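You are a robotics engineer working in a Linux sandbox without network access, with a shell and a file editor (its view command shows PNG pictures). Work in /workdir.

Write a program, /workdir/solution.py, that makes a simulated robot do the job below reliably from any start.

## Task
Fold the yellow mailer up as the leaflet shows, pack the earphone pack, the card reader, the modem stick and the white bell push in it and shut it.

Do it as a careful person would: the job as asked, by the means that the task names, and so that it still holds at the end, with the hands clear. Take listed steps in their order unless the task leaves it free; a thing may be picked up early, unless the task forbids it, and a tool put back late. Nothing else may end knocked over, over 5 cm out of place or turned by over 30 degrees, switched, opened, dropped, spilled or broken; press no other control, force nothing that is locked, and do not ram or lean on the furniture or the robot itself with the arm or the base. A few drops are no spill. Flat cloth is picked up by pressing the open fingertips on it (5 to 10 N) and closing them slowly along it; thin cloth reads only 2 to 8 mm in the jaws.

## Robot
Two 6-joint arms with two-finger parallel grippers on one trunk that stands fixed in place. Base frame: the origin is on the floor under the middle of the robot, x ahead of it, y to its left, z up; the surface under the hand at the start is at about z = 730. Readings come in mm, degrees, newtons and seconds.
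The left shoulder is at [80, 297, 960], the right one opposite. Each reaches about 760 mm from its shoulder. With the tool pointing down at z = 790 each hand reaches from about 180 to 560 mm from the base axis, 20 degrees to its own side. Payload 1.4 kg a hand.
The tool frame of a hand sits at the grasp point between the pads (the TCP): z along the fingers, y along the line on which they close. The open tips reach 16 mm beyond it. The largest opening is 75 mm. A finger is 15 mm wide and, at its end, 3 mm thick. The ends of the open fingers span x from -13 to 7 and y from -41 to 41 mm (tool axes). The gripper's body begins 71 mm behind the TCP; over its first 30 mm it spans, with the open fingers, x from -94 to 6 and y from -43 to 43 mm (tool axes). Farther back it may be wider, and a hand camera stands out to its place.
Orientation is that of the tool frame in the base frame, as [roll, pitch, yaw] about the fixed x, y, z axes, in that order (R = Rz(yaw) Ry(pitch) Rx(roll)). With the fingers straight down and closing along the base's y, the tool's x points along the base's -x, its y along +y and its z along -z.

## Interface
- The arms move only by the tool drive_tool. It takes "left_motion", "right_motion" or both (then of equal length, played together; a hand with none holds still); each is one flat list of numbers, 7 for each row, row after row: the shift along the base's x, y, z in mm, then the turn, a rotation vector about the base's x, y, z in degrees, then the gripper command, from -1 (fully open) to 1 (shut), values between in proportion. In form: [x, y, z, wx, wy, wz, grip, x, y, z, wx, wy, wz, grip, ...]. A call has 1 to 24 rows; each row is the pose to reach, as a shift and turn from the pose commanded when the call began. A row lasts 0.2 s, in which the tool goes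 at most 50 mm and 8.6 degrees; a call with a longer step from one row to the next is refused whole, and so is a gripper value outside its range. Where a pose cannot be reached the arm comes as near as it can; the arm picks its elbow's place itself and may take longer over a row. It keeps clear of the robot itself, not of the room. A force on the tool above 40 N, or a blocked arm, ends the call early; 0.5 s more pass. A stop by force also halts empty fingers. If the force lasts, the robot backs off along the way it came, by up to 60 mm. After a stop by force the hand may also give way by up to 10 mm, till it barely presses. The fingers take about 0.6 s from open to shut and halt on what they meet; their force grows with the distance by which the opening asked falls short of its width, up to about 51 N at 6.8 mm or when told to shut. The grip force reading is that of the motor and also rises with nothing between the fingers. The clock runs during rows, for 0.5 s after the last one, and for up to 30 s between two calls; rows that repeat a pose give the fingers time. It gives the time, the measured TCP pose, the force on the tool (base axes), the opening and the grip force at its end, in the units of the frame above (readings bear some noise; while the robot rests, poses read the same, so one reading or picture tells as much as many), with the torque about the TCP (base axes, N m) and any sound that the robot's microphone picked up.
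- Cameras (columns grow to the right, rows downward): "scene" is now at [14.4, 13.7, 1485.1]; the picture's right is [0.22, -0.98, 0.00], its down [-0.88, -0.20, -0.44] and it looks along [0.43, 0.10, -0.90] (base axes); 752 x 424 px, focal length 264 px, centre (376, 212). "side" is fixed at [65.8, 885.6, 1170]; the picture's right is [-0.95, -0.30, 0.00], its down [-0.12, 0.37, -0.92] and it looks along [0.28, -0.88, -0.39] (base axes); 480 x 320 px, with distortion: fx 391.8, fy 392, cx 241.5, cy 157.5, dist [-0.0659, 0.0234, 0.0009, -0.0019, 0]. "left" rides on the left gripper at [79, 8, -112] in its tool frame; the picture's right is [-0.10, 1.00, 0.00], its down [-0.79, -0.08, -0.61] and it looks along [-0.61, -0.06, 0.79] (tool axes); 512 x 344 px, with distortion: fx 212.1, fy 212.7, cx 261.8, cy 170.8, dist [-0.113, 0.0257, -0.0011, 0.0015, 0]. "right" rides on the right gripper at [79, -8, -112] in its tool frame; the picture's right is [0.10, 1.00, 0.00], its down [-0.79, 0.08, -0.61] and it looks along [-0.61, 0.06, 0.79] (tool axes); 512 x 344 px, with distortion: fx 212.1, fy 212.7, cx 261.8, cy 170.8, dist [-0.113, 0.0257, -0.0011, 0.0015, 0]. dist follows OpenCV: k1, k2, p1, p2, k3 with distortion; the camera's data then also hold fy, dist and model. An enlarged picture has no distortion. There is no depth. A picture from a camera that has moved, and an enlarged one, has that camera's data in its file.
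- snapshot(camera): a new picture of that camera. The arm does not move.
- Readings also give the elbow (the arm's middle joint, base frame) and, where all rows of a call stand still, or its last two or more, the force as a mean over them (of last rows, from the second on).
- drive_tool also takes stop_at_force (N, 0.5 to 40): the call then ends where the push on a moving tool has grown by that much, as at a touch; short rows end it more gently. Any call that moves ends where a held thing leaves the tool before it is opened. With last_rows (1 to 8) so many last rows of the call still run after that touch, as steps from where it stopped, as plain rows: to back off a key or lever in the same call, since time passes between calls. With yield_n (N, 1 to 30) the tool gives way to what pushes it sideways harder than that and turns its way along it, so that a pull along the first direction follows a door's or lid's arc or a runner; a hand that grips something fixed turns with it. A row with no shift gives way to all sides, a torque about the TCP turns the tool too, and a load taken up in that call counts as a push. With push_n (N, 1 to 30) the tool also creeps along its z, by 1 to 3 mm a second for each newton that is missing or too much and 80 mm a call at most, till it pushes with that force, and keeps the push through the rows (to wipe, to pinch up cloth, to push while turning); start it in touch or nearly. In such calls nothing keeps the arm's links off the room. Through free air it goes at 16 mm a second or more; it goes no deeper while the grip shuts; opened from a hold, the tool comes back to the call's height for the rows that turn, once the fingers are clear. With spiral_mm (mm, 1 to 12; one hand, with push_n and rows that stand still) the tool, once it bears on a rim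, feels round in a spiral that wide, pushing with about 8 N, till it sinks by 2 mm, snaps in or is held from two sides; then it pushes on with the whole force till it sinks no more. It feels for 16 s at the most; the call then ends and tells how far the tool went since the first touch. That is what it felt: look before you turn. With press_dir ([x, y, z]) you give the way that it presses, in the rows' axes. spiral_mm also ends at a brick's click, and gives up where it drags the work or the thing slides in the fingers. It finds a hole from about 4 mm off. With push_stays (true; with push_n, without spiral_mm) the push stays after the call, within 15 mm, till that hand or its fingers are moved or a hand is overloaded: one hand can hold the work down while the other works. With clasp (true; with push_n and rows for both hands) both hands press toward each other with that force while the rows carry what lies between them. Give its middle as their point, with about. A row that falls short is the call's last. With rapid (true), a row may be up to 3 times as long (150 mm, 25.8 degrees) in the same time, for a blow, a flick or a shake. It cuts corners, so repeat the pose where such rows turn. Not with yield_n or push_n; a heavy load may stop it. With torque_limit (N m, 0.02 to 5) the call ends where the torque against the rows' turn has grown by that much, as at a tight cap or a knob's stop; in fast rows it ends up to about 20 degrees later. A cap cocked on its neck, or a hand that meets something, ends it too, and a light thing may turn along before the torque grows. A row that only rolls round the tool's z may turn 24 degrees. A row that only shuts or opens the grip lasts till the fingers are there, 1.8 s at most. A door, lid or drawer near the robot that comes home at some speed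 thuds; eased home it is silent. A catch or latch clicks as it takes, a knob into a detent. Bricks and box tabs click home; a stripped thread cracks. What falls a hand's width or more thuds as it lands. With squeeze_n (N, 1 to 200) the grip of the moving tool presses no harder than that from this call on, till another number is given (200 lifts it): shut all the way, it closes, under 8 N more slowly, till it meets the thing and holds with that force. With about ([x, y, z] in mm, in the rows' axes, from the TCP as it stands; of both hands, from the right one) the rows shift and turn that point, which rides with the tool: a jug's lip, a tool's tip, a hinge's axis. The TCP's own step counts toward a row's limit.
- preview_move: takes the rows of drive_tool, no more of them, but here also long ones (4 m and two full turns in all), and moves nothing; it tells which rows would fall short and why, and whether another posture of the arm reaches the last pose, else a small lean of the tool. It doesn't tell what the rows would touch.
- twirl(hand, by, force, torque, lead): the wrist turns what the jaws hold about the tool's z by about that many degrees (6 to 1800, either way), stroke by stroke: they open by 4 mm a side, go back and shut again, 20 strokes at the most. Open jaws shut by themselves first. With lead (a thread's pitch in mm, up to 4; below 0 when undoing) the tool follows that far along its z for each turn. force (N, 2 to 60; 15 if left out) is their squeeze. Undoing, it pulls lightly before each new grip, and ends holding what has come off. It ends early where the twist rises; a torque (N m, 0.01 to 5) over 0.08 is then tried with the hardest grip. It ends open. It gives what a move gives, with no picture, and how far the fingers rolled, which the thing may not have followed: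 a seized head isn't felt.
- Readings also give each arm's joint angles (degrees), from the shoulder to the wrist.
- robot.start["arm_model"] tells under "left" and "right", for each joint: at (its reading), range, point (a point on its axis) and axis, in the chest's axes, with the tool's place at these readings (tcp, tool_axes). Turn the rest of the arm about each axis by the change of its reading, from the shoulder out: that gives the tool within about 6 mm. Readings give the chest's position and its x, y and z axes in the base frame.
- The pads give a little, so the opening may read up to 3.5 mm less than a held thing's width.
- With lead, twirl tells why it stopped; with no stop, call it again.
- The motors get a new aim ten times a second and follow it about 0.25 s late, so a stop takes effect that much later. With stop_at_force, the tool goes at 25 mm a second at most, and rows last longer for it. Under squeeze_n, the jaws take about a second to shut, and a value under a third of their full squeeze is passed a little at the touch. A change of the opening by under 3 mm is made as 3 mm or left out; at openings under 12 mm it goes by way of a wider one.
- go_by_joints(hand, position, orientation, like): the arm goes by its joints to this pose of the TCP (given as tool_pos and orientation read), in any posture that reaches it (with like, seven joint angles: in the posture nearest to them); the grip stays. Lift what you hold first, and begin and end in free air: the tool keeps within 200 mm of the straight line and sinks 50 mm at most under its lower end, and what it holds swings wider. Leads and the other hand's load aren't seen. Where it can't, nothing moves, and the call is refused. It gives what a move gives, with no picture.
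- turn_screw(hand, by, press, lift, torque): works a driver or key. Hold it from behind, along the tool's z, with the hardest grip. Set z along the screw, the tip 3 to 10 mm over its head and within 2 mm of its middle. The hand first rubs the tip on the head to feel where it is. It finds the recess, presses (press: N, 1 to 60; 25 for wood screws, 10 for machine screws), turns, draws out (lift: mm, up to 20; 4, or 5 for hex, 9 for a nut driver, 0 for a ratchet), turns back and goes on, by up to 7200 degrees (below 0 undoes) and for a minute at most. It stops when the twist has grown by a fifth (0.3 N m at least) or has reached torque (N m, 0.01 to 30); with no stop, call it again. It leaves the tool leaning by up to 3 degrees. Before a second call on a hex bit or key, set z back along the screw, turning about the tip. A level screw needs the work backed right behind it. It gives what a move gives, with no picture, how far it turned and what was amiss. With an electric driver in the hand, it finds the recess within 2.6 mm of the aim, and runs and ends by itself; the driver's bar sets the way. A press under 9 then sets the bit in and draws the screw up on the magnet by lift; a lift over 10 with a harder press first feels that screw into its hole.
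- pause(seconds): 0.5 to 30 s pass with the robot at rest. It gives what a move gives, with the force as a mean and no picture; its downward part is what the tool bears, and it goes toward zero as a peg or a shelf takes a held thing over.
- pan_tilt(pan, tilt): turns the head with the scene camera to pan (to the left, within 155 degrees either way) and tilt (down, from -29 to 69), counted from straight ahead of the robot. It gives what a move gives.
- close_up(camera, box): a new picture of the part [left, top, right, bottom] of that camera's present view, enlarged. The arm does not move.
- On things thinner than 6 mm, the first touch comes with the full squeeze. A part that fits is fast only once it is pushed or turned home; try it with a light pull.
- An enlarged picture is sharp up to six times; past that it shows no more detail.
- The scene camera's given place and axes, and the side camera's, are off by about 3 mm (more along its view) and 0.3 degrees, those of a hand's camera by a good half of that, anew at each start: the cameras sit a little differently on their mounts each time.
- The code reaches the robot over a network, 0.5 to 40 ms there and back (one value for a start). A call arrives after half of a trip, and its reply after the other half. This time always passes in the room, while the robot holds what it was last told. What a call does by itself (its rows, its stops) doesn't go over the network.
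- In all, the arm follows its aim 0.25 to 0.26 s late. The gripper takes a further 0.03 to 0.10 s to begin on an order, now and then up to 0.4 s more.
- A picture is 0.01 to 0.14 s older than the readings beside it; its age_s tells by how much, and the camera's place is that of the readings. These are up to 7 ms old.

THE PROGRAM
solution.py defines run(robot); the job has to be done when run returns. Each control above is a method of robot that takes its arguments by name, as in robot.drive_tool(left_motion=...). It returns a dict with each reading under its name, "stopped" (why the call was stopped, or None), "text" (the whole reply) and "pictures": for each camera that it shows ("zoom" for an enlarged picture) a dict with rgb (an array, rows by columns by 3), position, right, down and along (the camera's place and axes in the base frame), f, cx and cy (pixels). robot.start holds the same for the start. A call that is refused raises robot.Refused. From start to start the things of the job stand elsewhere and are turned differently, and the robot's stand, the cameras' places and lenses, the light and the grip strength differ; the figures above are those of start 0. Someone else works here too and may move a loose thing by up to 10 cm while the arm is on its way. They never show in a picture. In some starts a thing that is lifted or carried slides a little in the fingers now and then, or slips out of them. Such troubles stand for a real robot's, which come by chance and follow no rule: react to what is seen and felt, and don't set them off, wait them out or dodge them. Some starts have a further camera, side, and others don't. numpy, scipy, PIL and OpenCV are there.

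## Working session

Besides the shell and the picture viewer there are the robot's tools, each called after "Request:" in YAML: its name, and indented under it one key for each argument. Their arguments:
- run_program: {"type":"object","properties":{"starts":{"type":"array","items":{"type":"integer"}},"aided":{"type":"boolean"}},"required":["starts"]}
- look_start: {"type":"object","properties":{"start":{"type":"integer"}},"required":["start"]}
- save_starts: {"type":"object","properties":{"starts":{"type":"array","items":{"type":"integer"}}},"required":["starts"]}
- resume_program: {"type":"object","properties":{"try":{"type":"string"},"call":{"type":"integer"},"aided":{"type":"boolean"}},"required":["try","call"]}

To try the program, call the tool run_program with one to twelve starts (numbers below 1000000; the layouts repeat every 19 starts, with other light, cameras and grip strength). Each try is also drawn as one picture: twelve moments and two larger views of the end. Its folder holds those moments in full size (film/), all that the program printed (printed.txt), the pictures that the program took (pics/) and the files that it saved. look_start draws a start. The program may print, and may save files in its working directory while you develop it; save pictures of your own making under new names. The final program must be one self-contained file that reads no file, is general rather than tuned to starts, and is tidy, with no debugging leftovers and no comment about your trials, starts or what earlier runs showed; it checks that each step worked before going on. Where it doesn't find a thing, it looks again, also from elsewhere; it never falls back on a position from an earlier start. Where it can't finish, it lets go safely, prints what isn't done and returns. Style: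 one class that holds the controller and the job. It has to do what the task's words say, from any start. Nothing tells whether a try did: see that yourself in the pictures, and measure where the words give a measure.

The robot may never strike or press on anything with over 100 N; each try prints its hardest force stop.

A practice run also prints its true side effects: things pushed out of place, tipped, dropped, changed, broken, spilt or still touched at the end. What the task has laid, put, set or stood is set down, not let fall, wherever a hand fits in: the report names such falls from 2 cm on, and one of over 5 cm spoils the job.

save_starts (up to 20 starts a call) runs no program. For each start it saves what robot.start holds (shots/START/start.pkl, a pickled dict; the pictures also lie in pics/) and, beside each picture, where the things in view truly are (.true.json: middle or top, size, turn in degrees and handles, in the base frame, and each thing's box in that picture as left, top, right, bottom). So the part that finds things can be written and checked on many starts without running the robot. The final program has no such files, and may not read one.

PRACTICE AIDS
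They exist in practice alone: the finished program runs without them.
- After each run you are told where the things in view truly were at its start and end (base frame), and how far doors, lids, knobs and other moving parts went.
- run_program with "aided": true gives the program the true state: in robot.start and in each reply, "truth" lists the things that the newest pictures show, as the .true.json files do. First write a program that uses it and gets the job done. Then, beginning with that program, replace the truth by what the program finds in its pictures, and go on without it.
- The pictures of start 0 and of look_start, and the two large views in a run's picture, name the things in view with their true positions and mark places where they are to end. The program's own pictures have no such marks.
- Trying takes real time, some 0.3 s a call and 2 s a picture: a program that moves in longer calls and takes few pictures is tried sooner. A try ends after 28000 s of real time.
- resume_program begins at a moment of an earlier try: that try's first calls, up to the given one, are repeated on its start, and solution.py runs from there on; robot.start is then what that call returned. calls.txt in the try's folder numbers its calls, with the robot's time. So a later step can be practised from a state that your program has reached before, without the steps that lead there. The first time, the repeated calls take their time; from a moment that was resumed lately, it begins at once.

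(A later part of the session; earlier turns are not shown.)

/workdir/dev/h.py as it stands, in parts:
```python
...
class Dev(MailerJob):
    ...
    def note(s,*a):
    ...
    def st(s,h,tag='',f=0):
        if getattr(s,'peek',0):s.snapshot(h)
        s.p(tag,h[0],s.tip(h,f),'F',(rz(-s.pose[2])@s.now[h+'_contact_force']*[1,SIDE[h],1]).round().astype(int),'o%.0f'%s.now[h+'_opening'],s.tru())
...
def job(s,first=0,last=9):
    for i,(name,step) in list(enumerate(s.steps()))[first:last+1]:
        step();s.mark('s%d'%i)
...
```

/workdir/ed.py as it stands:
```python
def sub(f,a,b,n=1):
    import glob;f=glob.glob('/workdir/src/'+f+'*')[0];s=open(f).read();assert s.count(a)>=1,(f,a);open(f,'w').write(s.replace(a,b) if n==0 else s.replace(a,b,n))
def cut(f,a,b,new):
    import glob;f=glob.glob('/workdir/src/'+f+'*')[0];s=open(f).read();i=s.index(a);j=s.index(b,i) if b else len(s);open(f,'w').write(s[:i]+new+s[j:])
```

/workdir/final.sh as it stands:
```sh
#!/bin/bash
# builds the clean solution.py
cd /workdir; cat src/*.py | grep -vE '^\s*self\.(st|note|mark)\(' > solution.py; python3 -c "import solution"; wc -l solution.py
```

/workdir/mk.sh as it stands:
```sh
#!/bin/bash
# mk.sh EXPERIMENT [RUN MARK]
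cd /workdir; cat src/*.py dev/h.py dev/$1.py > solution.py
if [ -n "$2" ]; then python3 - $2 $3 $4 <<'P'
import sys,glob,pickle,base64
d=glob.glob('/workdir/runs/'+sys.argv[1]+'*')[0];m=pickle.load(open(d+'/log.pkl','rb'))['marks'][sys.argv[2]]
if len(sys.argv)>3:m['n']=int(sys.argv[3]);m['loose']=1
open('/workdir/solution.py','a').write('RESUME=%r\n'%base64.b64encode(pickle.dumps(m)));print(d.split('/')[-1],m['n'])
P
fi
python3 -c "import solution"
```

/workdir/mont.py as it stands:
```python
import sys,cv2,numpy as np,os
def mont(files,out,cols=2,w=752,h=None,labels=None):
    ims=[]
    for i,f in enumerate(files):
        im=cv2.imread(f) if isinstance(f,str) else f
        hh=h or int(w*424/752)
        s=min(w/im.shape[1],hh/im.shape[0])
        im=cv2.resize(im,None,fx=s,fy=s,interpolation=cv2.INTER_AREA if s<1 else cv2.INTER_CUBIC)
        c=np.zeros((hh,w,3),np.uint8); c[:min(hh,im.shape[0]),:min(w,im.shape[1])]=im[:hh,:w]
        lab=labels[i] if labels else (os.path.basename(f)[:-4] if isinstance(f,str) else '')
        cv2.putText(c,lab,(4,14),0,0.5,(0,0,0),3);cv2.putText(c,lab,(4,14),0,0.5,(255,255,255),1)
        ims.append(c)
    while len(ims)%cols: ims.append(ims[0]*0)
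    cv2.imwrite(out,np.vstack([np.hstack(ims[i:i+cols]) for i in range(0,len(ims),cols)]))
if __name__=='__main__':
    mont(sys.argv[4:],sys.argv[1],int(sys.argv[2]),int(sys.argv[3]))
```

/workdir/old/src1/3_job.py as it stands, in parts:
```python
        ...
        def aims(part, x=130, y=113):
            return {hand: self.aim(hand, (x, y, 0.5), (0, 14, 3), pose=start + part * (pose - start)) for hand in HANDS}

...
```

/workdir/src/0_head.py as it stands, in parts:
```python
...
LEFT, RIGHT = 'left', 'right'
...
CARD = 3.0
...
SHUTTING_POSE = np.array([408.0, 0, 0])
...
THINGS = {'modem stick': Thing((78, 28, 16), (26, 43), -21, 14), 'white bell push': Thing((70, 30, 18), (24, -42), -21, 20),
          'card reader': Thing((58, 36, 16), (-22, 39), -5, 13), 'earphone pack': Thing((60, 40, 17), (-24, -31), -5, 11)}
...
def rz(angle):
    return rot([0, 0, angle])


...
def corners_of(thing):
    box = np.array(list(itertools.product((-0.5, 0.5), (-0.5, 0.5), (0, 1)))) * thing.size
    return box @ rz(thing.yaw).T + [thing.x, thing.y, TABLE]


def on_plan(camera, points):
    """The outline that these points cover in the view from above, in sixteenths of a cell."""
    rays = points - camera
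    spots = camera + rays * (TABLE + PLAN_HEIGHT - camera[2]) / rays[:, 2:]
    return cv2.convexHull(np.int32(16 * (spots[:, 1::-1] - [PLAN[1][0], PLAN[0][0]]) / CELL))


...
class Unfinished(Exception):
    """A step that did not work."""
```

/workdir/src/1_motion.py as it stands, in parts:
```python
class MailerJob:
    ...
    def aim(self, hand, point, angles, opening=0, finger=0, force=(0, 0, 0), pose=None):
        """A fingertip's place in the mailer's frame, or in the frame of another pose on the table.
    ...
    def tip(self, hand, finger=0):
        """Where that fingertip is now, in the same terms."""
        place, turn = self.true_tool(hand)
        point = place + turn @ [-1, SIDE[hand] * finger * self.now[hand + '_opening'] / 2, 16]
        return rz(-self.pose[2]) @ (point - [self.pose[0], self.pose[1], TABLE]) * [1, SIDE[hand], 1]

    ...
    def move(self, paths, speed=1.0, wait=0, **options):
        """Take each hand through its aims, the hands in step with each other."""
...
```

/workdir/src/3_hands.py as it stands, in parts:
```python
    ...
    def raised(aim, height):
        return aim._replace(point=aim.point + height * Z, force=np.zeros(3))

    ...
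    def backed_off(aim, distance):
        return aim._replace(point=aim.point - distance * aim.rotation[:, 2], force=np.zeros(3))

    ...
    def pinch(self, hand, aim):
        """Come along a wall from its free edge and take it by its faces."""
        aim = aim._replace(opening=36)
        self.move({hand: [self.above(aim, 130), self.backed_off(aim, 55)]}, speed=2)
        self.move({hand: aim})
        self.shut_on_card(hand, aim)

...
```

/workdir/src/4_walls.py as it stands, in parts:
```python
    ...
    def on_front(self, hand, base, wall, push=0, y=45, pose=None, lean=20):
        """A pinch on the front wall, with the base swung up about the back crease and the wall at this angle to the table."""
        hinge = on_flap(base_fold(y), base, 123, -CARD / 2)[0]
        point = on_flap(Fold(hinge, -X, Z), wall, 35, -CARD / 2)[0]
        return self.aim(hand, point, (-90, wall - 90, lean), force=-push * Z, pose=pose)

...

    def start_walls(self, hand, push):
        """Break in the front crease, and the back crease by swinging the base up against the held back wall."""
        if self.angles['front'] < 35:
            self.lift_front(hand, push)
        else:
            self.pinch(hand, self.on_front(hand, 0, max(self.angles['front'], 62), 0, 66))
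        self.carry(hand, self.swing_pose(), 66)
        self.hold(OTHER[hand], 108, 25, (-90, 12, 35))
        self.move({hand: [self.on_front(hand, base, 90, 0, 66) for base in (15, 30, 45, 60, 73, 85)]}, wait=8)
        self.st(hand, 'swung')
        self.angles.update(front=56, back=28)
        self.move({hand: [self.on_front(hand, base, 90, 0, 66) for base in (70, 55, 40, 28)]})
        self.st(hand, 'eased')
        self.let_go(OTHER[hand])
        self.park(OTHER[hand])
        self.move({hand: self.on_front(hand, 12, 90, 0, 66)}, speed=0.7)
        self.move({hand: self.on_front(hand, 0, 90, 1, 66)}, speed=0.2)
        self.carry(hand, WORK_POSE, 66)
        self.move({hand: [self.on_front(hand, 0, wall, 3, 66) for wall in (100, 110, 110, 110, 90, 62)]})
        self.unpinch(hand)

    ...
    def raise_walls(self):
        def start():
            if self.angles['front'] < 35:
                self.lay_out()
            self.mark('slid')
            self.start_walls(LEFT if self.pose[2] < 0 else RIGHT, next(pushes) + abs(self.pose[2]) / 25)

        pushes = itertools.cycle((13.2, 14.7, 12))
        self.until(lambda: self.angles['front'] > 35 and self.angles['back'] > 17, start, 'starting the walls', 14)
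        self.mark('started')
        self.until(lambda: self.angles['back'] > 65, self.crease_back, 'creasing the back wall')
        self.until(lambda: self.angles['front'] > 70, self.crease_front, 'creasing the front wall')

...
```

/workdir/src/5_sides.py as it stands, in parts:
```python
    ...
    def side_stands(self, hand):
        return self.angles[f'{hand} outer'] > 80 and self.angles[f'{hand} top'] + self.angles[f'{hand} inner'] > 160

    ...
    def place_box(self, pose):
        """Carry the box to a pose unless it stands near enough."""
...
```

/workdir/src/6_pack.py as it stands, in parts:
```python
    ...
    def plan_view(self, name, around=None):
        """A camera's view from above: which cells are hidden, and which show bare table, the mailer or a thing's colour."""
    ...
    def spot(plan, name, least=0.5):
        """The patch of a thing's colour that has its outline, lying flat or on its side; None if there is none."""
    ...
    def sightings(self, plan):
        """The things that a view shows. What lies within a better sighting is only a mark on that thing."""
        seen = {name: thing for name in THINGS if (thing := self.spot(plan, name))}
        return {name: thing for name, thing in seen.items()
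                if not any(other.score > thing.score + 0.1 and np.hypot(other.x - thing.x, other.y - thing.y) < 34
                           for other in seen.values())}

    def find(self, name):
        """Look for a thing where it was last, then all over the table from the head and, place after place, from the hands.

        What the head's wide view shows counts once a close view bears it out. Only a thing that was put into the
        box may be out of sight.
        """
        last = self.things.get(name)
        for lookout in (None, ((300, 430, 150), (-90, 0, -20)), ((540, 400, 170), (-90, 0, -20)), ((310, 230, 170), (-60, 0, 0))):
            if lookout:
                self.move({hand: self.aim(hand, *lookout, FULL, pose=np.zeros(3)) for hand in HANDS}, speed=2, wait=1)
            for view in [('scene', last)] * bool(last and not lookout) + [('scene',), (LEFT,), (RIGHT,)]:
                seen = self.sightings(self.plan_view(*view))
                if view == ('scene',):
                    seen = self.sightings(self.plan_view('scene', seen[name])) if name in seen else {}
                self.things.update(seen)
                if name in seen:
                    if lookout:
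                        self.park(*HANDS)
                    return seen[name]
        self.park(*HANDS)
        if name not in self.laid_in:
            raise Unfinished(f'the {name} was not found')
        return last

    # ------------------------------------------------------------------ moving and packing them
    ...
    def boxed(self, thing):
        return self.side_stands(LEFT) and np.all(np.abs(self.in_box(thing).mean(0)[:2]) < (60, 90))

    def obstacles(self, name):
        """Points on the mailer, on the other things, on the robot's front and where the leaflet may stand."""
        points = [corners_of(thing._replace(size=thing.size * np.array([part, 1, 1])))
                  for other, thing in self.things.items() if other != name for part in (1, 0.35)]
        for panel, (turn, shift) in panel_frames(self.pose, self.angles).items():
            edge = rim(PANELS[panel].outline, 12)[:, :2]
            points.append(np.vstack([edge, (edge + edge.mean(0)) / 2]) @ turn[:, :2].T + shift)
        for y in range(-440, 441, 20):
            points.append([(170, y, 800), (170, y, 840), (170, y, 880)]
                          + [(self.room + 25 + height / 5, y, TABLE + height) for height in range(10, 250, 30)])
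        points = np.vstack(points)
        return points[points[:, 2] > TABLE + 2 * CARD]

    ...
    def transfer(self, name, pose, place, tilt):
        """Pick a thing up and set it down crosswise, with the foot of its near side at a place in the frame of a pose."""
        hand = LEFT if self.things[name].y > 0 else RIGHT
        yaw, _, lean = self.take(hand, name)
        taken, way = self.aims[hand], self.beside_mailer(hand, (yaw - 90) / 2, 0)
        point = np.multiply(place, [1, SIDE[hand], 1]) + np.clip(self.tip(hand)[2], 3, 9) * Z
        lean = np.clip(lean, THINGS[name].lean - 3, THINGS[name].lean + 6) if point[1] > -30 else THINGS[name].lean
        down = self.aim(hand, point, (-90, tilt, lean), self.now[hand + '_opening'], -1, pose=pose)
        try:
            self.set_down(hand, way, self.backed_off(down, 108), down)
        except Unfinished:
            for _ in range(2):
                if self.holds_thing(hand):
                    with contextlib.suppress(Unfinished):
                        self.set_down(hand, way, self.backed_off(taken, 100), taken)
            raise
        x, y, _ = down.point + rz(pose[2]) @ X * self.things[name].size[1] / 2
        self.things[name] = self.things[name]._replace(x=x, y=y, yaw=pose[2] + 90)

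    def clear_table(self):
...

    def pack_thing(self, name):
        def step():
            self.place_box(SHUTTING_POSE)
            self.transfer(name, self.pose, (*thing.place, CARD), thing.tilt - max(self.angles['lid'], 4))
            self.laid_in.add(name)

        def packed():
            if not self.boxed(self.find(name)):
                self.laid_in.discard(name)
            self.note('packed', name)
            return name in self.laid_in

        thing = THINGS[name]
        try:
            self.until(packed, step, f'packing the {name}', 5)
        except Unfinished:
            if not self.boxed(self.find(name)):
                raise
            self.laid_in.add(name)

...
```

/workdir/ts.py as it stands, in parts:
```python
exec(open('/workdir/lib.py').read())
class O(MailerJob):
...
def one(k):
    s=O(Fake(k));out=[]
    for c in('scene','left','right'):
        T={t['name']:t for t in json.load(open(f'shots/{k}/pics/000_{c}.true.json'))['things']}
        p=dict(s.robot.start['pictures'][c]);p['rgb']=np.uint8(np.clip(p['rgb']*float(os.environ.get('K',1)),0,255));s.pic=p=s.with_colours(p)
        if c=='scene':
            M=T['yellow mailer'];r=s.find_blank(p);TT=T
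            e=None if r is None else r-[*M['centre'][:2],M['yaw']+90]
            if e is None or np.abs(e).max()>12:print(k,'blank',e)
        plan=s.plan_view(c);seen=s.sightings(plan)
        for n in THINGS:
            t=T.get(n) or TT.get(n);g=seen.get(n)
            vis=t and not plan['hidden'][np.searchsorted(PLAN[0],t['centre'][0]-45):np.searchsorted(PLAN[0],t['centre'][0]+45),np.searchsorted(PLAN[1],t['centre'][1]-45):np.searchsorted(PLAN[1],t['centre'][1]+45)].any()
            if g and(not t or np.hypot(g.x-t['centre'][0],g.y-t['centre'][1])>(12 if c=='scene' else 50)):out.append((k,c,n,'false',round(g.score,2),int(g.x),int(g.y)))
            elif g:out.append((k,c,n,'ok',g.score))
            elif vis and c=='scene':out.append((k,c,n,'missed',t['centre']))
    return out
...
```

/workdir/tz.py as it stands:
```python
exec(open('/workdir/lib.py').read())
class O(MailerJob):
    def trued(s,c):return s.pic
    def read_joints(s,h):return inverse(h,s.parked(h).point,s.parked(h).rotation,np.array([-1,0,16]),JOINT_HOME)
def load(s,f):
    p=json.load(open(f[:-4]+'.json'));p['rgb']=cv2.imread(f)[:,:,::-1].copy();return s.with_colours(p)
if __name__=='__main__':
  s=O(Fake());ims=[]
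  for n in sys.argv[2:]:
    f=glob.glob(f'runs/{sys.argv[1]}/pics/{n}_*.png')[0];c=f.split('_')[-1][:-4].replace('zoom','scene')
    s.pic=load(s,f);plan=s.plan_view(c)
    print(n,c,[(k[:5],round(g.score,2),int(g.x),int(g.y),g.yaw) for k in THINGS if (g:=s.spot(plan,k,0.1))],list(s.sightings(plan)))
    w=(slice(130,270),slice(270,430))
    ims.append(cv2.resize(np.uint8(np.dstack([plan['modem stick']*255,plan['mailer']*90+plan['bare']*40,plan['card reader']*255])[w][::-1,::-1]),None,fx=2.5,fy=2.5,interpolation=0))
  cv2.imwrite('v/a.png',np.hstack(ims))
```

View /workdir/v/a.png

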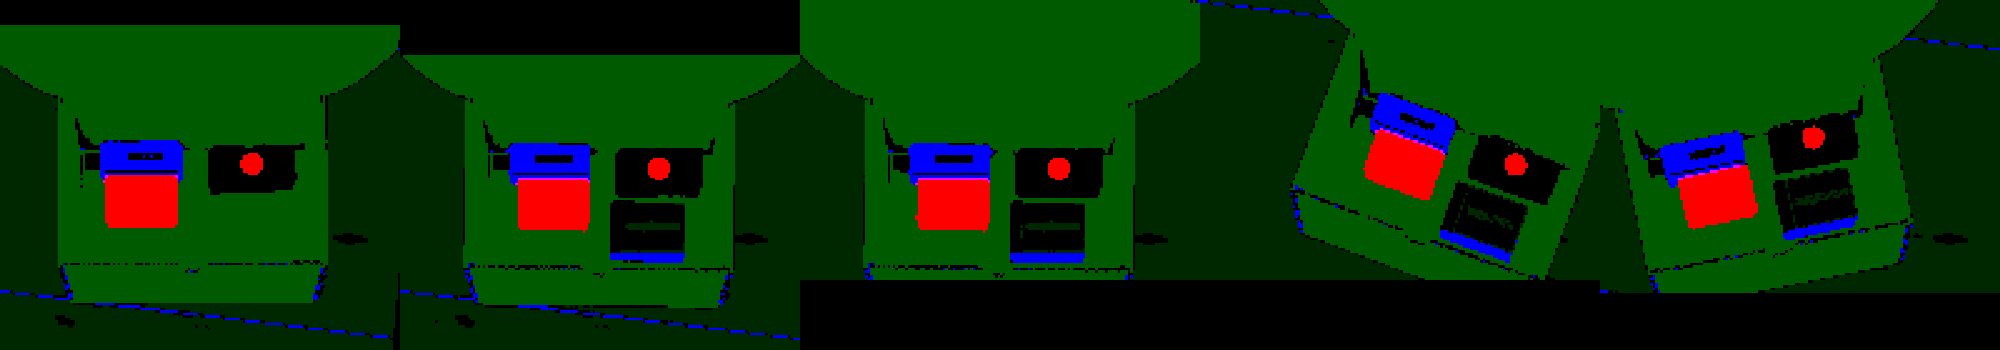

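```bash
cd /workdir && cp -r src old/src082 && python3 tp.py 078 079 > /tmp/before.txt; python3 - <<'P'
from ed import *
sub('0','''def on_plan(camera, points):''','''def lying_at(thing, pose, place):
    """A thing as it lies crosswise, with the middle of its near side at a place in the frame of a pose."""
    x, y, _ = rz(pose[2]) @ [place[0] + thing.size[1] / 2, place[1], 0] + pose
    return thing._replace(x=x, y=y, yaw=pose[2] + 90)


def overlap(thing, other, along, across):
    """Whether a thing reaches into another's outline, widened by these margins."""
    outlines = [cv2.convexHull(np.float32(corners_of(each)[:, :2]))
                for each in (thing, other._replace(size=np.add(other.size, [2 * along, 2 * across, 0])))]
    return cv2.intersectConvexConvex(*outlines)[0] > 0


def on_plan(camera, points):''')
sub('6','''                if not any(other.score > thing.score + 0.1 and np.hypot(other.x - thing.x, other.y - thing.y) < 34
''','''                if not any(other.score > thing.score + 0.1 and overlap(thing._replace(size=(2, 2, 0)), other, 7, 7)
''')
sub('6','''        What the head's wide view shows counts once a close view bears it out. Only a thing that was put into the
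        box may be out of sight.
''','''        What the head's wide view shows counts once a close view bears it out. In the box a glimpse will do, and
        only a thing that was put in there may be out of sight.
''')
sub('6','''        if name not in self.laid_in:
            raise Unfinished(f'the {name} was not found')
        return last
''','''        packed = last and self.packed_place(name)
        glimpse = packed and self.spot(self.plan_view('scene', packed), name, 0.25)
        if glimpse and self.boxed(glimpse):
            self.things[name] = glimpse
        elif name in self.laid_in:
            self.things[name] = packed
        else:
            raise Unfinished(f'the {name} was not found')
        return self.things[name]
''')
sub('6','''    def obstacles(self, name):''','''    def packed_place(self, name):
        return lying_at(self.things[name], self.pose, THINGS[name].place)

    def obstacles(self, name):''')
sub('6','''        x, y, _ = down.point + rz(pose[2]) @ X * self.things[name].size[1] / 2
        self.things[name] = self.things[name]._replace(x=x, y=y, yaw=pose[2] + 90)
''','''        self.things[name] = lying_at(self.things[name], pose, place)
''')
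cut('6','''    def pack_thing(self, name):''','''        thing = THINGS[name]
        try:''','''    def pack_thing(self, name):
        """Lay a thing in its place in the box. One that has slipped in there stays if it leaves room for the rest."""
        def step():
            self.place_box(SHUTTING_POSE)
            if self.boxed(self.things[name]):
                self.find(name)
            self.transfer(name, self.pose, (*thing.place, CARD), thing.tilt - max(self.angles['lid'], 4))
            self.laid_in.add(name)

        def packed():
            seen = self.find(name)
            if not self.boxed(seen):
                self.laid_in.discard(name)
            elif not any(overlap(seen, self.packed_place(other), 2, 5) for other in THINGS.keys() - self.laid_in - {name}):
                self.laid_in.add(name)
            self.note('packed', name)
            return name in self.laid_in

''')
P
cat ed.py; sed -n '/def pack_thing/,/def push_inward/p' src/6_pack.py; grep -n "def place_box" -A32 src/*.py | cut -d- -f3-
```

```text
def sub(f,a,b,n=1):
    import glob;f=glob.glob('/workdir/src/'+f+'*')[0];s=open(f).read();assert s.count(a)>=1,(f,a);open(f,'w').write(s.replace(a,b) if n==0 else s.replace(a,b,n))
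def cut(f,a,b,new):
    import glob;f=glob.glob('/workdir/src/'+f+'*')[0];s=open(f).read();i=s.index(a);j=s.index(b,i) if b else len(s);open(f,'w').write(s[:i]+new+s[j:])
    def pack_thing(self, name):
        """Lay a thing in its place in the box. One that has slipped in there stays if it leaves room for the rest."""
        def step():
            self.place_box(SHUTTING_POSE)
            if self.boxed(self.things[name]):
                self.find(name)
            self.transfer(name, self.pose, (*thing.place, CARD), thing.tilt - max(self.angles['lid'], 4))
            self.laid_in.add(name)

        def packed():
            seen = self.find(name)
            if not self.boxed(seen):
                self.laid_in.discard(name)
            elif not any(overlap(seen, self.packed_place(other), 2, 5) for other in THINGS.keys() - self.laid_in - {name}):
                self.laid_in.add(name)
            self.note('packed', name)
            return name in self.laid_in

        thing = THINGS[name]
        try:
            self.until(packed, step, f'packing the {name}', 5)
        except Unfinished:
            if not self.boxed(self.find(name)):
                raise
            self.laid_in.add(name)

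    def push_inward(self, name):
src/5_sides.py:160:    def place_box(self, pose):
        """Carry the box to a pose unless it stands near enough."""
        def move_box():
            hand = LEFT if self.pose[1] > 0 else RIGHT
            self.pinch(hand, self.on_front(hand, 0, self.angles['front'], 0, 22))
            self.carry(hand, pose, 22)
            self.unpinch(hand)

        self.until(lambda: np.all(np.abs(self.pose - pose) < (16, 30, 7)), move_box, 'placing the box')

    def raise_sides(self):
        def step():
            self.place_box(WORK_POSE)
            self.roll_sides()

        try:
            self.until(lambda: self.seated and all(map(self.side_stands, HANDS)), step, 'rolling the side walls', 5)
        except Unfinished:
            if not all(map(self.side_stands, HANDS)):
                raise
            print('The side walls stand, but not every tab was heard to click.')
```

```bash
cd /workdir && python3 - <<'P'
from ed import *
sub('6','''            if self.boxed(self.things[name]):
                self.find(name)
''','''            self.find(name)
''')
sub('4','''        self.move({hand: [self.on_front(hand, base, 90, 0, 66) for base in (15, 30, 45, 60, 73, 85)]}, wait=8)
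        self.st(hand, 'swung')
''','''        self.swing_base(hand)
''')
sub('4','''    def start_walls(self, hand, push):''','''    def swing_base(self, hand):
        """Swing the base up by the pinch. The nearer to its edge the wall is held, the higher the hand has to go."""
        self.move({hand: [self.on_front(hand, base, 90, 0, 66) for base in (15, 30, 45, 60, 73, 85)]}, wait=8)
        for _ in range(3):
            if self.tip(hand)[0] < 19:
                self.st(hand, 'short')
                self.move({hand: self.raised(self.aims[hand], 4)}, wait=8)
        self.st(hand, 'swung')

    def start_walls(self, hand, push):''')
sub('4','''        pushes = itertools.cycle((13.2, 14.7, 12))
''','''        def stand_back():
            """Where the finger has failed to get under the wing, swing the base once more."""
            (start if self.angles['back'] < next(enough) else self.crease_back)()

        pushes, enough = itertools.cycle((13.2, 14.7, 12)), itertools.cycle((17, 30))
''')
sub('4','''self.crease_back, 'creasing the back wall')''','''stand_back, 'creasing the back wall', 7)''')
P
./final.sh; python3 tp.py 078 079 > /tmp/after.txt; diff /tmp/before.txt /tmp/after.txt; cat /tmp/after.txt | cut -c1-170; python3 tz.py 082_start214 663 694; python3 ts.py
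```

```text
1647 solution.py
modem scene table 111 / 115 score [65. 71.] err [ 0.4 -0.9 -0.2] [3.5 3.4 2.5] bad 0 []
modem scene box 18 / 18 score [56. 63.] err [ 1.1 -0.9  2.8] [2.  2.3 1.8] bad 0 []
modem close table 82 / 218 score [65. 75.] err [ 0.4 -1.9 -0.2] [4.1 3.9 2.1] bad 0 []
modem close box 265 / 340 score [58. 64.] err [ 2.5 -0.8  0.4] [2.3 2.8 1.5] bad 0 []
modem hand table 53 / 53 score [56. 72.] err [ 1.6  0.4 -0.9] [3.5 5.3 1.9] bad 3 [('078.68', 34, 66, -2), ('078.68', 39, 66, -2)]
white scene table 94 / 123 score [71. 78.] err [-2.2 -2.2 -0.6] [2.7 2.4 1.8] bad 7 [('078.54', 32, 68, 11), ('078.54', 34, 66, 11)]
white scene box 10 / 10 score [82. 83.] err [-3.2 -0.7 -1. ] [1.5 0.9 0.9] bad 0 []
white close table 73 / 266 score [73. 79.] err [-2.2 -2.5 -0.6] [3.1 2.5 1.6] bad 0 []
white close box 243 / 292 score [53. 76.] err [-1.7  0.6  0. ] [2.7 2.2 1.4] bad 7 [('079.73', 375, 55, 88), ('079.73', 376, 54, 88)]
white hand table 79 / 79 score [55. 78.] err [-1.7  0.  -0.1] [3.8 3.  2.6] bad 0 []
card  scene table 101 / 131 score [69. 83.] err [-0.5 -0.1  0.9] [2.  2.6 2.1] bad 0 []
card  scene box 2 / 2 score [71. 74.] err [ 0.  -1.5 -2. ] [1.  0.5 3. ] bad 0 []
card  close table 95 / 313 score [62. 83.] err [-0.9  0.6  0.2] [1.8 2.5 1.8] bad 0 []
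card  close box 221 / 245 score [59. 70.] err [0.6 0.3 0.3] [2.5 2.  1.2] bad 0 []
card  hand table 59 / 59 score [61. 79.] err [-1.  -0.1  0.2] [3.9 3.1 2. ] bad 1 [('078.75', 429, 84, 2)]
earph scene table 121 / 133 score [56. 69.] err [ 1.  -1.8  0.1] [3.2 2.2 2.5] bad 0 []
earph close table 97 / 359 score [59. 75.] err [-0.  -0.3  0.4] [2.9 2.6 1.9] bad 0 []
earph close box 199 / 199 score [53. 61.] err [ 2.6 -0.8  0.1] [2.4 2.3 1.8] bad 0 []
earph hand table 77 / 77 score [55. 73.] err [ 0.1 -0.9 -0.4] [4.  3.2 2. ] bad 5 [('078.64', 476, 52, -42), ('078.69', 47, 52, -64)]
663 scene [('modem', np.float64(0.54), 450, 42, 87), ('white', np.float64(0.77), 438, -46, 90), ('card ', np.float64(0.7), 416, 36, 87), ('earph', np.float64(0.63), 396, -40, 90)] ['modem stick', 'white bell push', 'card reader', 'earphone pack']
694 scene [('modem', np.float64(0.56), 482, -8, 69), ('white', np.float64(0.75), 442, -92, 69), ('card ', np.float64(0.7), 448, -4, 72), ('earph', np.float64(0.59), 402, -70, 72)] ['modem stick', 'white bell push', 'card reader', 'earphone pack']
modem stick 86 min 0.63
white bell push 111 min 0.75
card reader 82 min 0.71
earphone pack 107 min 0.57
(132, 'scene', 'earphone pack', 'false', np.float64(0.77), 538, -468)
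(147, 'right', 'modem stick', 'false', np.float64(0.63), 492, 160)
(9, 'scene', 'earphone pack', 'false', np.float64(0.62), 392, -290)
(2, 'right', 'modem stick', 'false', np.float64(0.52), 438, 274)
(112, 'left', 'card reader', 'false', np.float64(0.56), 560, -264)
(126, 'scene', 'earphone pack', 'false', np.float64(0.78), 668, -258)
(109, 'right', 'modem stick', 'false', np.float64(0.62), 498, 164)
(142, 'scene', 'earphone pack', 'false', np.float64(0.63), 394, -282)
(117, 'left', 'card reader', 'false', np.float64(0.59), 610, -216)
(148, 'left', 'card reader', 'false', np.float64(0.73), 524, -244)
(111, 'scene', 'modem stick', 'false', np.float64(0.69), 444, 352)
(116, 'right', 'modem stick', 'false', np.float64(0.54), 436, 278)
(123, 'right', 'white bell push', 'false', np.float64(0.54), 714, -176)
(18, 'right', 'earphone pack', 'false', np.float64(0.67), 584, -444)
(107, 'scene', 'earphone pack', 'false', np.float64(0.81), 666, -260)
(135, 'right', 'modem stick', 'false', np.float64(0.51), 428, 270)
(155, 'left', 'card reader', 'false', np.float64(0.64), 610, -216)
```

```bash
cd /workdir && sed 's#/workdir/src/#/workdir/old/src082/#' lib.py > /tmp/libold.py && sed 's#/workdir/lib.py#/tmp/libold.py#' ts.py > /tmp/tsold.py && python3 /tmp/tsold.py | grep -c false; sed "s/round(g.score,2),int(g.x),int(g.y))/round(g.score,2),int(g.x),int(g.y),t and t['centre'])/" ts.py > /tmp/ts2.py; python3 /tmp/ts2.py | grep false | sed 's/np.float64//'
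```

```text
17
(132, 'scene', 'earphone pack', 'false', (0.77), 538, -468, [531.0, -455.0, 738.0])
(147, 'right', 'modem stick', 'false', (0.63), 492, 160, [512.0, 214.0, 738.0])
(9, 'scene', 'earphone pack', 'false', (0.62), 392, -290, [381.0, -282.0, 738.0])
(2, 'right', 'modem stick', 'false', (0.52), 438, 274, [506.0, 327.0, 738.0])
(112, 'left', 'card reader', 'false', (0.56), 560, -264, [516.0, -239.0, 738.0])
(126, 'scene', 'earphone pack', 'false', (0.78), 668, -258, [655.0, -254.0, 738.0])
(109, 'right', 'modem stick', 'false', (0.62), 498, 164, [512.0, 214.0, 738.0])
(142, 'scene', 'earphone pack', 'false', (0.63), 394, -282, [381.0, -281.0, 738.0])
(117, 'left', 'card reader', 'false', (0.59), 610, -216, [558.0, -220.0, 738.0])
(148, 'left', 'card reader', 'false', (0.73), 524, -244, [579.0, -275.0, 738.0])
(111, 'scene', 'modem stick', 'false', (0.69), 444, 352, [435.0, 344.0, 738.0])
(116, 'right', 'modem stick', 'false', (0.54), 436, 278, [506.0, 327.0, 738.0])
(123, 'right', 'white bell push', 'false', (0.54), 714, -176, [260.0, 365.0, 739.0])
(18, 'right', 'earphone pack', 'false', (0.67), 584, -444, [531.0, -455.0, 738.0])
(107, 'scene', 'earphone pack', 'false', (0.81), 666, -260, [655.0, -254.0, 738.0])
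(135, 'right', 'modem stick', 'false', (0.51), 428, 270, [506.0, 327.0, 738.0])
(155, 'left', 'card reader', 'false', (0.64), 610, -216, [558.0, -220.0, 738.0])
```

```bash
cd /workdir && cat > dev/e1.py <<'P'
def experiment(s):
    soc=s.shut_on_card;st={'n':0,'drop':set()}
    def shut(hand,aim):
        st['n']+=1
        if st['n']==1:aim=s.backed_off(aim,9)._replace(force=aim.force)
        soc(hand,aim)
    s.shut_on_card=shut
    tr=s.transfer
    def transfer(name,pose,place,tilt):
        if s.side_stands(LEFT) and name not in st['drop'] and name[0] in 'wc':
            st['drop'].add(name)
            last=s.things[name]
            tr(name,pose,np.add(place,(11,0,0) if name[0]=='c' else (-22,0,0)),tilt if name[0]=='c' else tilt+8)
            s.things[name]=last
            raise Unfinished('injected')
        tr(name,pose,place,tilt)
    s.transfer=transfer
    job(s)
P
./mk.sh e1
```

```text
(no output)
```

Request:
run_program:
  starts: [235,75,214,71]
  aided: true

```text
start 235: the program ran to its end; ended at 887 s after 631 calls; force stops 0; side effects: none; picture: runs/085_start235/film.png
truly, at the start (base frame, mm): yellow mailer middle [236.0, -48.0, 731.0], turned -115.0 degrees; earphone pack middle [321.0, -312.0, 738.0], turned -74.0 degrees; yellow mailer inside top [240.0, -50.0, 733.0], turned -115.0 degrees; card reader middle [200.0, -342.0, 738.0], turned -95.0 degrees; modem stick middle [410.0, 236.0, 738.0], turned 118.0 degrees; white bell push middle [465.0, 358.0, 739.0], turned 92.0 degrees; yellow mailer left outer wall middle [290.0, 70.0, 731.0], turned to 0.0 degrees (shut 90.0, open 0.0); yellow mailer left wall top middle [305.0, 102.0, 731.0], turned to 0.0 degrees (shut 90.0, open 0.0); yellow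 mailer left front ear middle [204.0, 101.0, 731.0], turned to -0.0 degrees (shut 90.0, open 0.0); yellow mailer left inner wall middle [319.0, 133.0, 731.0], turned to 0.0 degrees (shut 90.0, open 0.0); yellow mailer left back ear middle [371.0, 25.0, 731.0], turned to 0.0 degrees (shut 90.0, open 0.0); yellow mailer right back ear middle [269.0, -197.0, 731.0], turned to 0.0 degrees (shut 90.0, open 0.0); yellow mailer front wall middle [152.0, -9.0, 731.0], turned to 0.0 degrees (shut 90.0, open 0.0); yellow mailer back wall middle [321.0, -87.0, 731.0], turned to -0.0 degrees (shut 90.0, open 0.0); yellow mailer right lid wing middle [359.0, -225.0, 731.0], turned to 0.0 degrees (shut 90.0, open 0.0); yellow mailer right outer wall middle [182.0, -166.0, 731.0], turned to 0.0 degrees (shut 90.0, open 0.0)
truly, at the end (base frame, mm): yellow mailer middle [389.0, -16.0, 731.0], turned -87.0 degrees; earphone pack middle [386.0, -51.0, 741.0], turned 94.0 degrees; yellow mailer inside top [393.0, -16.0, 733.0], turned -87.0 degrees; card reader middle [394.0, 19.0, 741.0], turned -88.0 degrees; modem stick middle [432.0, 37.0, 741.0], turned 93.0 degrees; white bell push middle [434.0, -57.0, 742.0], turned 91.0 degrees; yellow mailer right wall top middle [394.0, -111.0, 795.0], turned to 89.4 degrees (shut 90.0, open 0.0); yellow mailer right front ear middle [359.0, -113.0, 762.0], turned to 89.5 degrees (shut 90.0, open 0.0); yellow mailer right outer wall middle [394.0, -114.0, 763.0], turned to 89.6 degrees (shut 90.0, open 0.0); yellow mailer right inner wall middle [393.0, -107.0, 764.0], turned to 89.9 degrees (shut 90.0, open 0.0); yellow mailer right lid wing middle [393.0, -100.0, 769.0], turned to 95.6 degrees (shut 90.0, open 0.0); yellow mailer left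 wall top middle [384.0, 79.0, 795.0], turned to 88.9 degrees (shut 90.0, open 0.0); yellow mailer right back ear middle [427.0, -109.0, 761.0], turned to 89.6 degrees (shut 90.0, open 0.0); yellow mailer left front ear middle [349.0, 77.0, 762.0], turned to 89.5 degrees (shut 90.0, open 0.0); yellow mailer left outer wall middle [384.0, 83.0, 763.0], turned to 89.6 degrees (shut 90.0, open 0.0); yellow mailer left inner wall middle [384.0, 75.0, 764.0], turned to 90.4 degrees (shut 90.0, open 0.0)
truly, parts that move: yellow mailer left outer wall turns from 90 (shut) to 0 (open) degrees: 0 at the start, -0.4 to 90.8 on the way, 89.6 at the end; yellow mailer left wall top turns from 90 (shut) to 0 (open) degrees: 0 at the start, -0.2 to 90.3 on the way, 88.9 at the end; yellow mailer left front ear turns from 90 (shut) to 0 (open) degrees: -0 at the start, -6.2 to 157.5 on the way, 89.5 at the end; yellow mailer left inner wall turns from 90 (shut) to 0 (open) degrees: 0 at the start, 0 to 110.7 on the way, 90.4 at the end; yellow mailer left back ear turns from 90 (shut) to 0 (open) degrees: 0 at the start, -1.2 to 151.1 on the way, 89.6 at the end; yellow mailer right back ear turns from 90 (shut) to 0 (open) degrees: 0 at the start, -1.2 to 158 on the way, 89.6 at the end; yellow mailer front wall turns from 90 (shut) to 0 (open) degrees: 0 at the start, -0.2 to 137.8 on the way, 89.2 at the end; yellow mailer back wall turns from 90 (shut) to 0 (open) degrees: -0 at the start, -0 to 91.2 on the way, 91.2 at the end

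start 75: the program ran to its end; ended at 822 s after 567 calls; force stops 0; side effects: none; picture: runs/085_start75/film.png
truly, at the start (base frame, mm): yellow mailer middle [261.0, -26.0, 731.0], turned -103.0 degrees; earphone pack middle [531.0, -455.0, 738.0], turned -124.0 degrees; yellow mailer inside top [265.0, -26.0, 733.0], turned -103.0 degrees; card reader middle [540.0, -300.0, 738.0], turned 71.0 degrees; modem stick middle [444.0, 311.0, 738.0], turned 130.0 degrees; white bell push middle [278.0, 375.0, 739.0], turned -13.0 degrees; yellow mailer left outer wall middle [290.0, 101.0, 731.0], turned to 0.0 degrees (shut 90.0, open 0.0); yellow mailer left wall top middle [298.0, 135.0, 731.0], turned to 0.0 degrees (shut 90.0, open 0.0); yellow mailer left back ear middle [378.0, 73.0, 731.0], turned to 0.0 degrees (shut 90.0, open 0.0); yellow mailer left inner wall middle [305.0, 169.0, 731.0], turned to 0.0 degrees (shut 90.0, open 0.0); yellow mailer right back ear middle [323.0, -165.0, 731.0], turned to 0.0 degrees (shut 90.0, open 0.0); yellow mailer right lid wing middle [417.0, -175.0, 731.0], turned to 0.0 degrees (shut 90.0, open 0.0); yellow mailer left front ear middle [199.0, 114.0, 731.0], turned to -0.0 degrees (shut 90.0, open 0.0); yellow mailer back wall middle [352.0, -46.0, 731.0], turned to -0.0 degrees (shut 90.0, open 0.0); yellow mailer left lid wing middle [466.0, 40.0, 731.0], turned to 0.0 degrees (shut 90.0, open 0.0); yellow mailer right wall top middle [224.0, -186.0, 731.0], turned to 0.0 degrees (shut 90.0, open 0.0)
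truly, at the end (base frame, mm): yellow mailer middle [404.0, 8.0, 731.0], turned -90.0 degrees; earphone pack middle [399.0, -29.0, 741.0], turned 92.0 degrees; yellow mailer inside top [408.0, 8.0, 733.0], turned -90.0 degrees; card reader middle [409.0, 42.0, 741.0], turned -91.0 degrees; modem stick middle [449.0, 54.0, 741.0], turned 90.0 degrees; white bell push middle [445.0, -29.0, 742.0], turned -89.0 degrees; yellow mailer left wall top middle [404.0, 104.0, 795.0], turned to 88.9 degrees (shut 90.0, open 0.0); yellow mailer left front ear middle [370.0, 104.0, 762.0], turned to 89.5 degrees (shut 90.0, open 0.0); yellow mailer left outer wall middle [404.0, 107.0, 763.0], turned to 89.6 degrees (shut 90.0, open 0.0); yellow mailer right wall top middle [404.0, -87.0, 795.0], turned to 89.6 degrees (shut 90.0, open 0.0); yellow mailer right front ear middle [370.0, -87.0, 762.0], turned to 89.5 degrees (shut 90.0, open 0.0); yellow mailer left inner wall middle [404.0, 100.0, 764.0], turned to 90.5 degrees (shut 90.0, open 0.0); yellow mailer left lid wing middle [405.0, 94.0, 769.0], turned to 93.7 degrees (shut 90.0, open 0.0); yellow mailer right outer wall middle [404.0, -90.0, 763.0], turned to 89.6 degrees (shut 90.0, open 0.0); yellow mailer left back ear middle [438.0, 104.0, 761.0], turned to 89.6 degrees (shut 90.0, open 0.0); yellow mailer right inner wall middle [404.0, -83.0, 764.0], turned to 89.7 degrees (shut 90.0, open 0.0)
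truly, parts that move: yellow mailer left outer wall turns from 90 (shut) to 0 (open) degrees: 0 at the start, -0.1 to 90.6 on the way, 89.6 at the end; yellow mailer left wall top turns from 90 (shut) to 0 (open) degrees: 0 at the start, -0.2 to 91.2 on the way, 88.9 at the end; yellow mailer left back ear turns from 90 (shut) to 0 (open) degrees: 0 at the start, -1.3 to 151.3 on the way, 89.6 at the end; yellow mailer left inner wall turns from 90 (shut) to 0 (open) degrees: 0 at the start, 0 to 110 on the way, 90.5 at the end; yellow mailer right back ear turns from 90 (shut) to 0 (open) degrees: 0 at the start, -2.5 to 158.6 on the way, 89.5 at the end; yellow mailer right lid wing turns from 90 (shut) to 0 (open) degrees: 0 at the start, 0 to 159.5 on the way, 94 at the end; yellow mailer left front ear turns from 90 (shut) to 0 (open) degrees: -0 at the start, -12.2 to 157.5 on the way, 89.5 at the end; yellow mailer back wall turns from 90 (shut) to 0 (open) degrees: -0 at the start, -0 to 91.2 on the way, 91.2 at the end

start 214: the program ran to its end; ended at 902 s after 640 calls; force stops 0; side effects: none; picture: runs/085_start214/film.png
truly, at the start (base frame, mm): yellow mailer middle [239.0, -113.0, 731.0], turned -128.0 degrees; earphone pack middle [518.0, -387.0, 738.0], turned 145.0 degrees; yellow mailer inside top [242.0, -115.0, 733.0], turned -128.0 degrees; card reader middle [185.0, -451.0, 738.0], turned 27.0 degrees; modem stick middle [391.0, 305.0, 738.0], turned -120.0 degrees; white bell push middle [287.0, 239.0, 739.0], turned -66.0 degrees; yellow mailer left front ear middle [243.0, 40.0, 731.0], turned to -0.0 degrees (shut 90.0, open 0.0); yellow mailer right lid wing middle [317.0, -314.0, 731.0], turned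 to 0.0 degrees (shut 90.0, open 0.0); yellow mailer lid middle [384.0, -227.0, 731.0], turned to -0.0 degrees (shut 90.0, open 0.0); yellow mailer left outer wall middle [320.0, -11.0, 731.0], turned to 0.0 degrees (shut 90.0, open 0.0); yellow mailer left wall top middle [341.0, 17.0, 731.0], turned to 0.0 degrees (shut 90.0, open 0.0); yellow mailer back wall middle [312.0, -171.0, 731.0], turned to -0.0 degrees (shut 90.0, open 0.0); yellow mailer left inner wall middle [362.0, 43.0, 731.0], turned to 0.0 degrees (shut 90.0, open 0.0); yellow mailer right back ear middle [236.0, -266.0, 731.0], turned to 0.0 degrees (shut 90.0, open 0.0); yellow mailer tuck flap middle [453.0, -281.0, 731.0], turned to -0.0 degrees (shut 90.0, open 0.0); yellow mailer front wall middle [166.0, -56.0, 731.0], turned to 0.0 degrees (shut 90.0, open 0.0)
truly, at the end (base frame, mm): yellow mailer middle [414.0, 8.0, 731.0], turned -91.0 degrees; earphone pack middle [406.0, -29.0, 741.0], turned -90.0 degrees; yellow mailer inside top [418.0, 8.0, 733.0], turned -91.0 degrees; card reader middle [421.0, 50.0, 741.0], turned 87.0 degrees; modem stick middle [460.0, 58.0, 741.0], turned 89.0 degrees; white bell push middle [453.0, -31.0, 742.0], turned -96.0 degrees; yellow mailer left wall top middle [416.0, 103.0, 795.0], turned to 88.5 degrees (shut 90.0, open 0.0); yellow mailer left front ear middle [382.0, 104.0, 762.0], turned to 89.5 degrees (shut 90.0, open 0.0); yellow mailer right wall top middle [413.0, -87.0, 795.0], turned to 89.8 degrees (shut 90.0, open 0.0); yellow mailer left outer wall middle [416.0, 106.0, 763.0], turned to 89.6 degrees (shut 90.0, open 0.0); yellow mailer left inner wall middle [416.0, 99.0, 764.0], turned to 90.8 degrees (shut 90.0, open 0.0);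 yellow mailer right outer wall middle [413.0, -91.0, 763.0], turned to 89.6 degrees (shut 90.0, open 0.0); yellow mailer left lid wing middle [416.0, 93.0, 769.0], turned to 95.2 degrees (shut 90.0, open 0.0); yellow mailer right inner wall middle [413.0, -83.0, 764.0], turned to 89.5 degrees (shut 90.0, open 0.0); yellow mailer left back ear middle [449.0, 102.0, 761.0], turned to 89.6 degrees (shut 90.0, open 0.0); yellow mailer right lid wing middle [413.0, -77.0, 769.0], turned to 95.7 degrees (shut 90.0, open 0.0)
truly, parts that move: yellow mailer left front ear turns from 90 (shut) to 0 (open) degrees: -0 at the start, -6.1 to 159.8 on the way, 89.5 at the end; yellow mailer right lid wing turns from 90 (shut) to 0 (open) degrees: 0 at the start, 0 to 162.3 on the way, 95.7 at the end; yellow mailer lid turns from 90 (shut) to 0 (open) degrees: -0 at the start, -4.5 to 91 on the way, 91 at the end; yellow mailer left outer wall turns from 90 (shut) to 0 (open) degrees: 0 at the start, -0.2 to 91 on the way, 89.6 at the end; yellow mailer left wall top turns from 90 (shut) to 0 (open) degrees: 0 at the start, -0.2 to 89.6 on the way, 88.5 at the end; yellow mailer back wall turns from 90 (shut) to 0 (open) degrees: -0 at the start, -0 to 91.2 on the way, 91.2 at the end; yellow mailer left inner wall turns from 90 (shut) to 0 (open) degrees: 0 at the start, 0 to 106.6 on the way, 90.8 at the end; yellow mailer right back ear turns from 90 (shut) to 0 (open) degrees: 0 at the start, -3.6 to 154.9 on the way, 89.5 at the end

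start 71: the program ran to its end; ended at 925 s after 633 calls; force stops 1, the hardest at 40 N; side effects: none; picture: runs/085_start71/film.png
truly, at the start (base frame, mm): yellow mailer middle [384.0, -153.0, 731.0], turned -124.0 degrees; earphone pack middle [453.0, -464.0, 738.0], turned -166.0 degrees; yellow mailer inside top [388.0, -155.0, 733.0], turned -124.0 degrees; card reader middle [362.0, -412.0, 738.0], turned -163.0 degrees; modem stick middle [512.0, 214.0, 738.0], turned 164.0 degrees; white bell push middle [391.0, 333.0, 739.0], turned -91.0 degrees; yellow mailer right outer wall middle [311.0, -260.0, 731.0], turned to 0.0 degrees (shut 90.0, open 0.0); yellow mailer right wall top middle [291.0, -289.0, 731.0], turned to 0.0 degrees (shut 90.0, open 0.0); yellow mailer right inner wall middle [272.0, -317.0, 731.0], turned to 0.0 degrees (shut 90.0, open 0.0); yellow mailer right front ear middle [240.0, -202.0, 731.0], turned to -0.0 degrees (shut 90.0, open 0.0); yellow mailer right back ear middle [391.0, -306.0, 731.0], turned to 0.0 degrees (shut 90.0, open 0.0); yellow mailer front wall middle [308.0, -100.0, 731.0], turned to 0.0 degrees (shut 90.0, open 0.0); yellow mailer back wall middle [461.0, -205.0, 731.0], turned to -0.0 degrees (shut 90.0, open 0.0); yellow mailer right lid wing middle [475.0, -349.0, 731.0], turned to 0.0 degrees (shut 90.0, open 0.0); yellow mailer lid middle [537.0, -257.0, 731.0], turned to -0.0 degrees (shut 90.0, open 0.0); yellow mailer left outer wall middle [458.0, -45.0, 731.0], turned to 0.0 degrees (shut 90.0, open 0.0)
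truly, at the end (base frame, mm): yellow mailer middle [411.0, 4.0, 731.0], turned -90.0 degrees; earphone pack middle [403.0, -34.0, 741.0], turned -90.0 degrees; yellow mailer inside top [415.0, 4.0, 733.0], turned -90.0 degrees; card reader middle [415.0, 43.0, 741.0], turned 88.0 degrees; modem stick middle [456.0, 54.0, 741.0], turned 90.0 degrees; white bell push middle [449.0, -40.0, 742.0], turned -94.0 degrees; yellow mailer left wall top middle [412.0, 100.0, 795.0], turned to 88.3 degrees (shut 90.0, open 0.0); yellow mailer left front ear middle [377.0, 100.0, 762.0], turned to 89.5 degrees (shut 90.0, open 0.0); yellow mailer right wall top middle [411.0, -91.0, 795.0], turned to 89.6 degrees (shut 90.0, open 0.0); yellow mailer left outer wall middle [412.0, 103.0, 763.0], turned to 89.6 degrees (shut 90.0, open 0.0); yellow mailer right front ear middle [376.0, -91.0, 762.0], turned to 89.5 degrees (shut 90.0, open 0.0); yellow mailer left inner wall middle [412.0, 96.0, 764.0], turned to 91.1 degrees (shut 90.0, open 0.0); yellow mailer right outer wall middle [411.0, -94.0, 763.0], turned to 89.6 degrees (shut 90.0, open 0.0); yellow mailer left lid wing middle [412.0, 89.0, 769.0], turned to 95.4 degrees (shut 90.0, open 0.0); yellow mailer right inner wall middle [411.0, -87.0, 764.0], turned to 89.7 degrees (shut 90.0, open 0.0); yellow mailer left back ear middle [445.0, 99.0, 761.0], turned to 89.6 degrees (shut 90.0, open 0.0)
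truly, parts that move: yellow mailer right outer wall turns from 90 (shut) to 0 (open) degrees: 0 at the start, 0 to 90.5 on the way, 89.6 at the end; yellow mailer right wall top turns from 90 (shut) to 0 (open) degrees: 0 at the start, -0.2 to 89.7 on the way, 89.6 at the end; yellow mailer right inner wall turns from 90 (shut) to 0 (open) degrees: 0 at the start, 0 to 100.1 on the way, 89.7 at the end; yellow mailer right front ear turns from 90 (shut) to 0 (open) degrees: -0 at the start, -4.5 to 160.1 on the way, 89.5 at the end; yellow mailer right back ear turns from 90 (shut) to 0 (open) degrees: 0 at the start, -1.3 to 160.7 on the way, 89.5 at the end; yellow mailer front wall turns from 90 (shut) to 0 (open) degrees: 0 at the start, -0.3 to 136.9 on the way, 89.2 at the end; yellow mailer back wall turns from 90 (shut) to 0 (open) degrees: -0 at the start, -0 to 91.2 on the way, 91.2 at the end; yellow mailer right lid wing turns from 90 (shut) to 0 (open) degrees: 0 at the start, 0 to 163.7 on the way, 95.5 at the end
```

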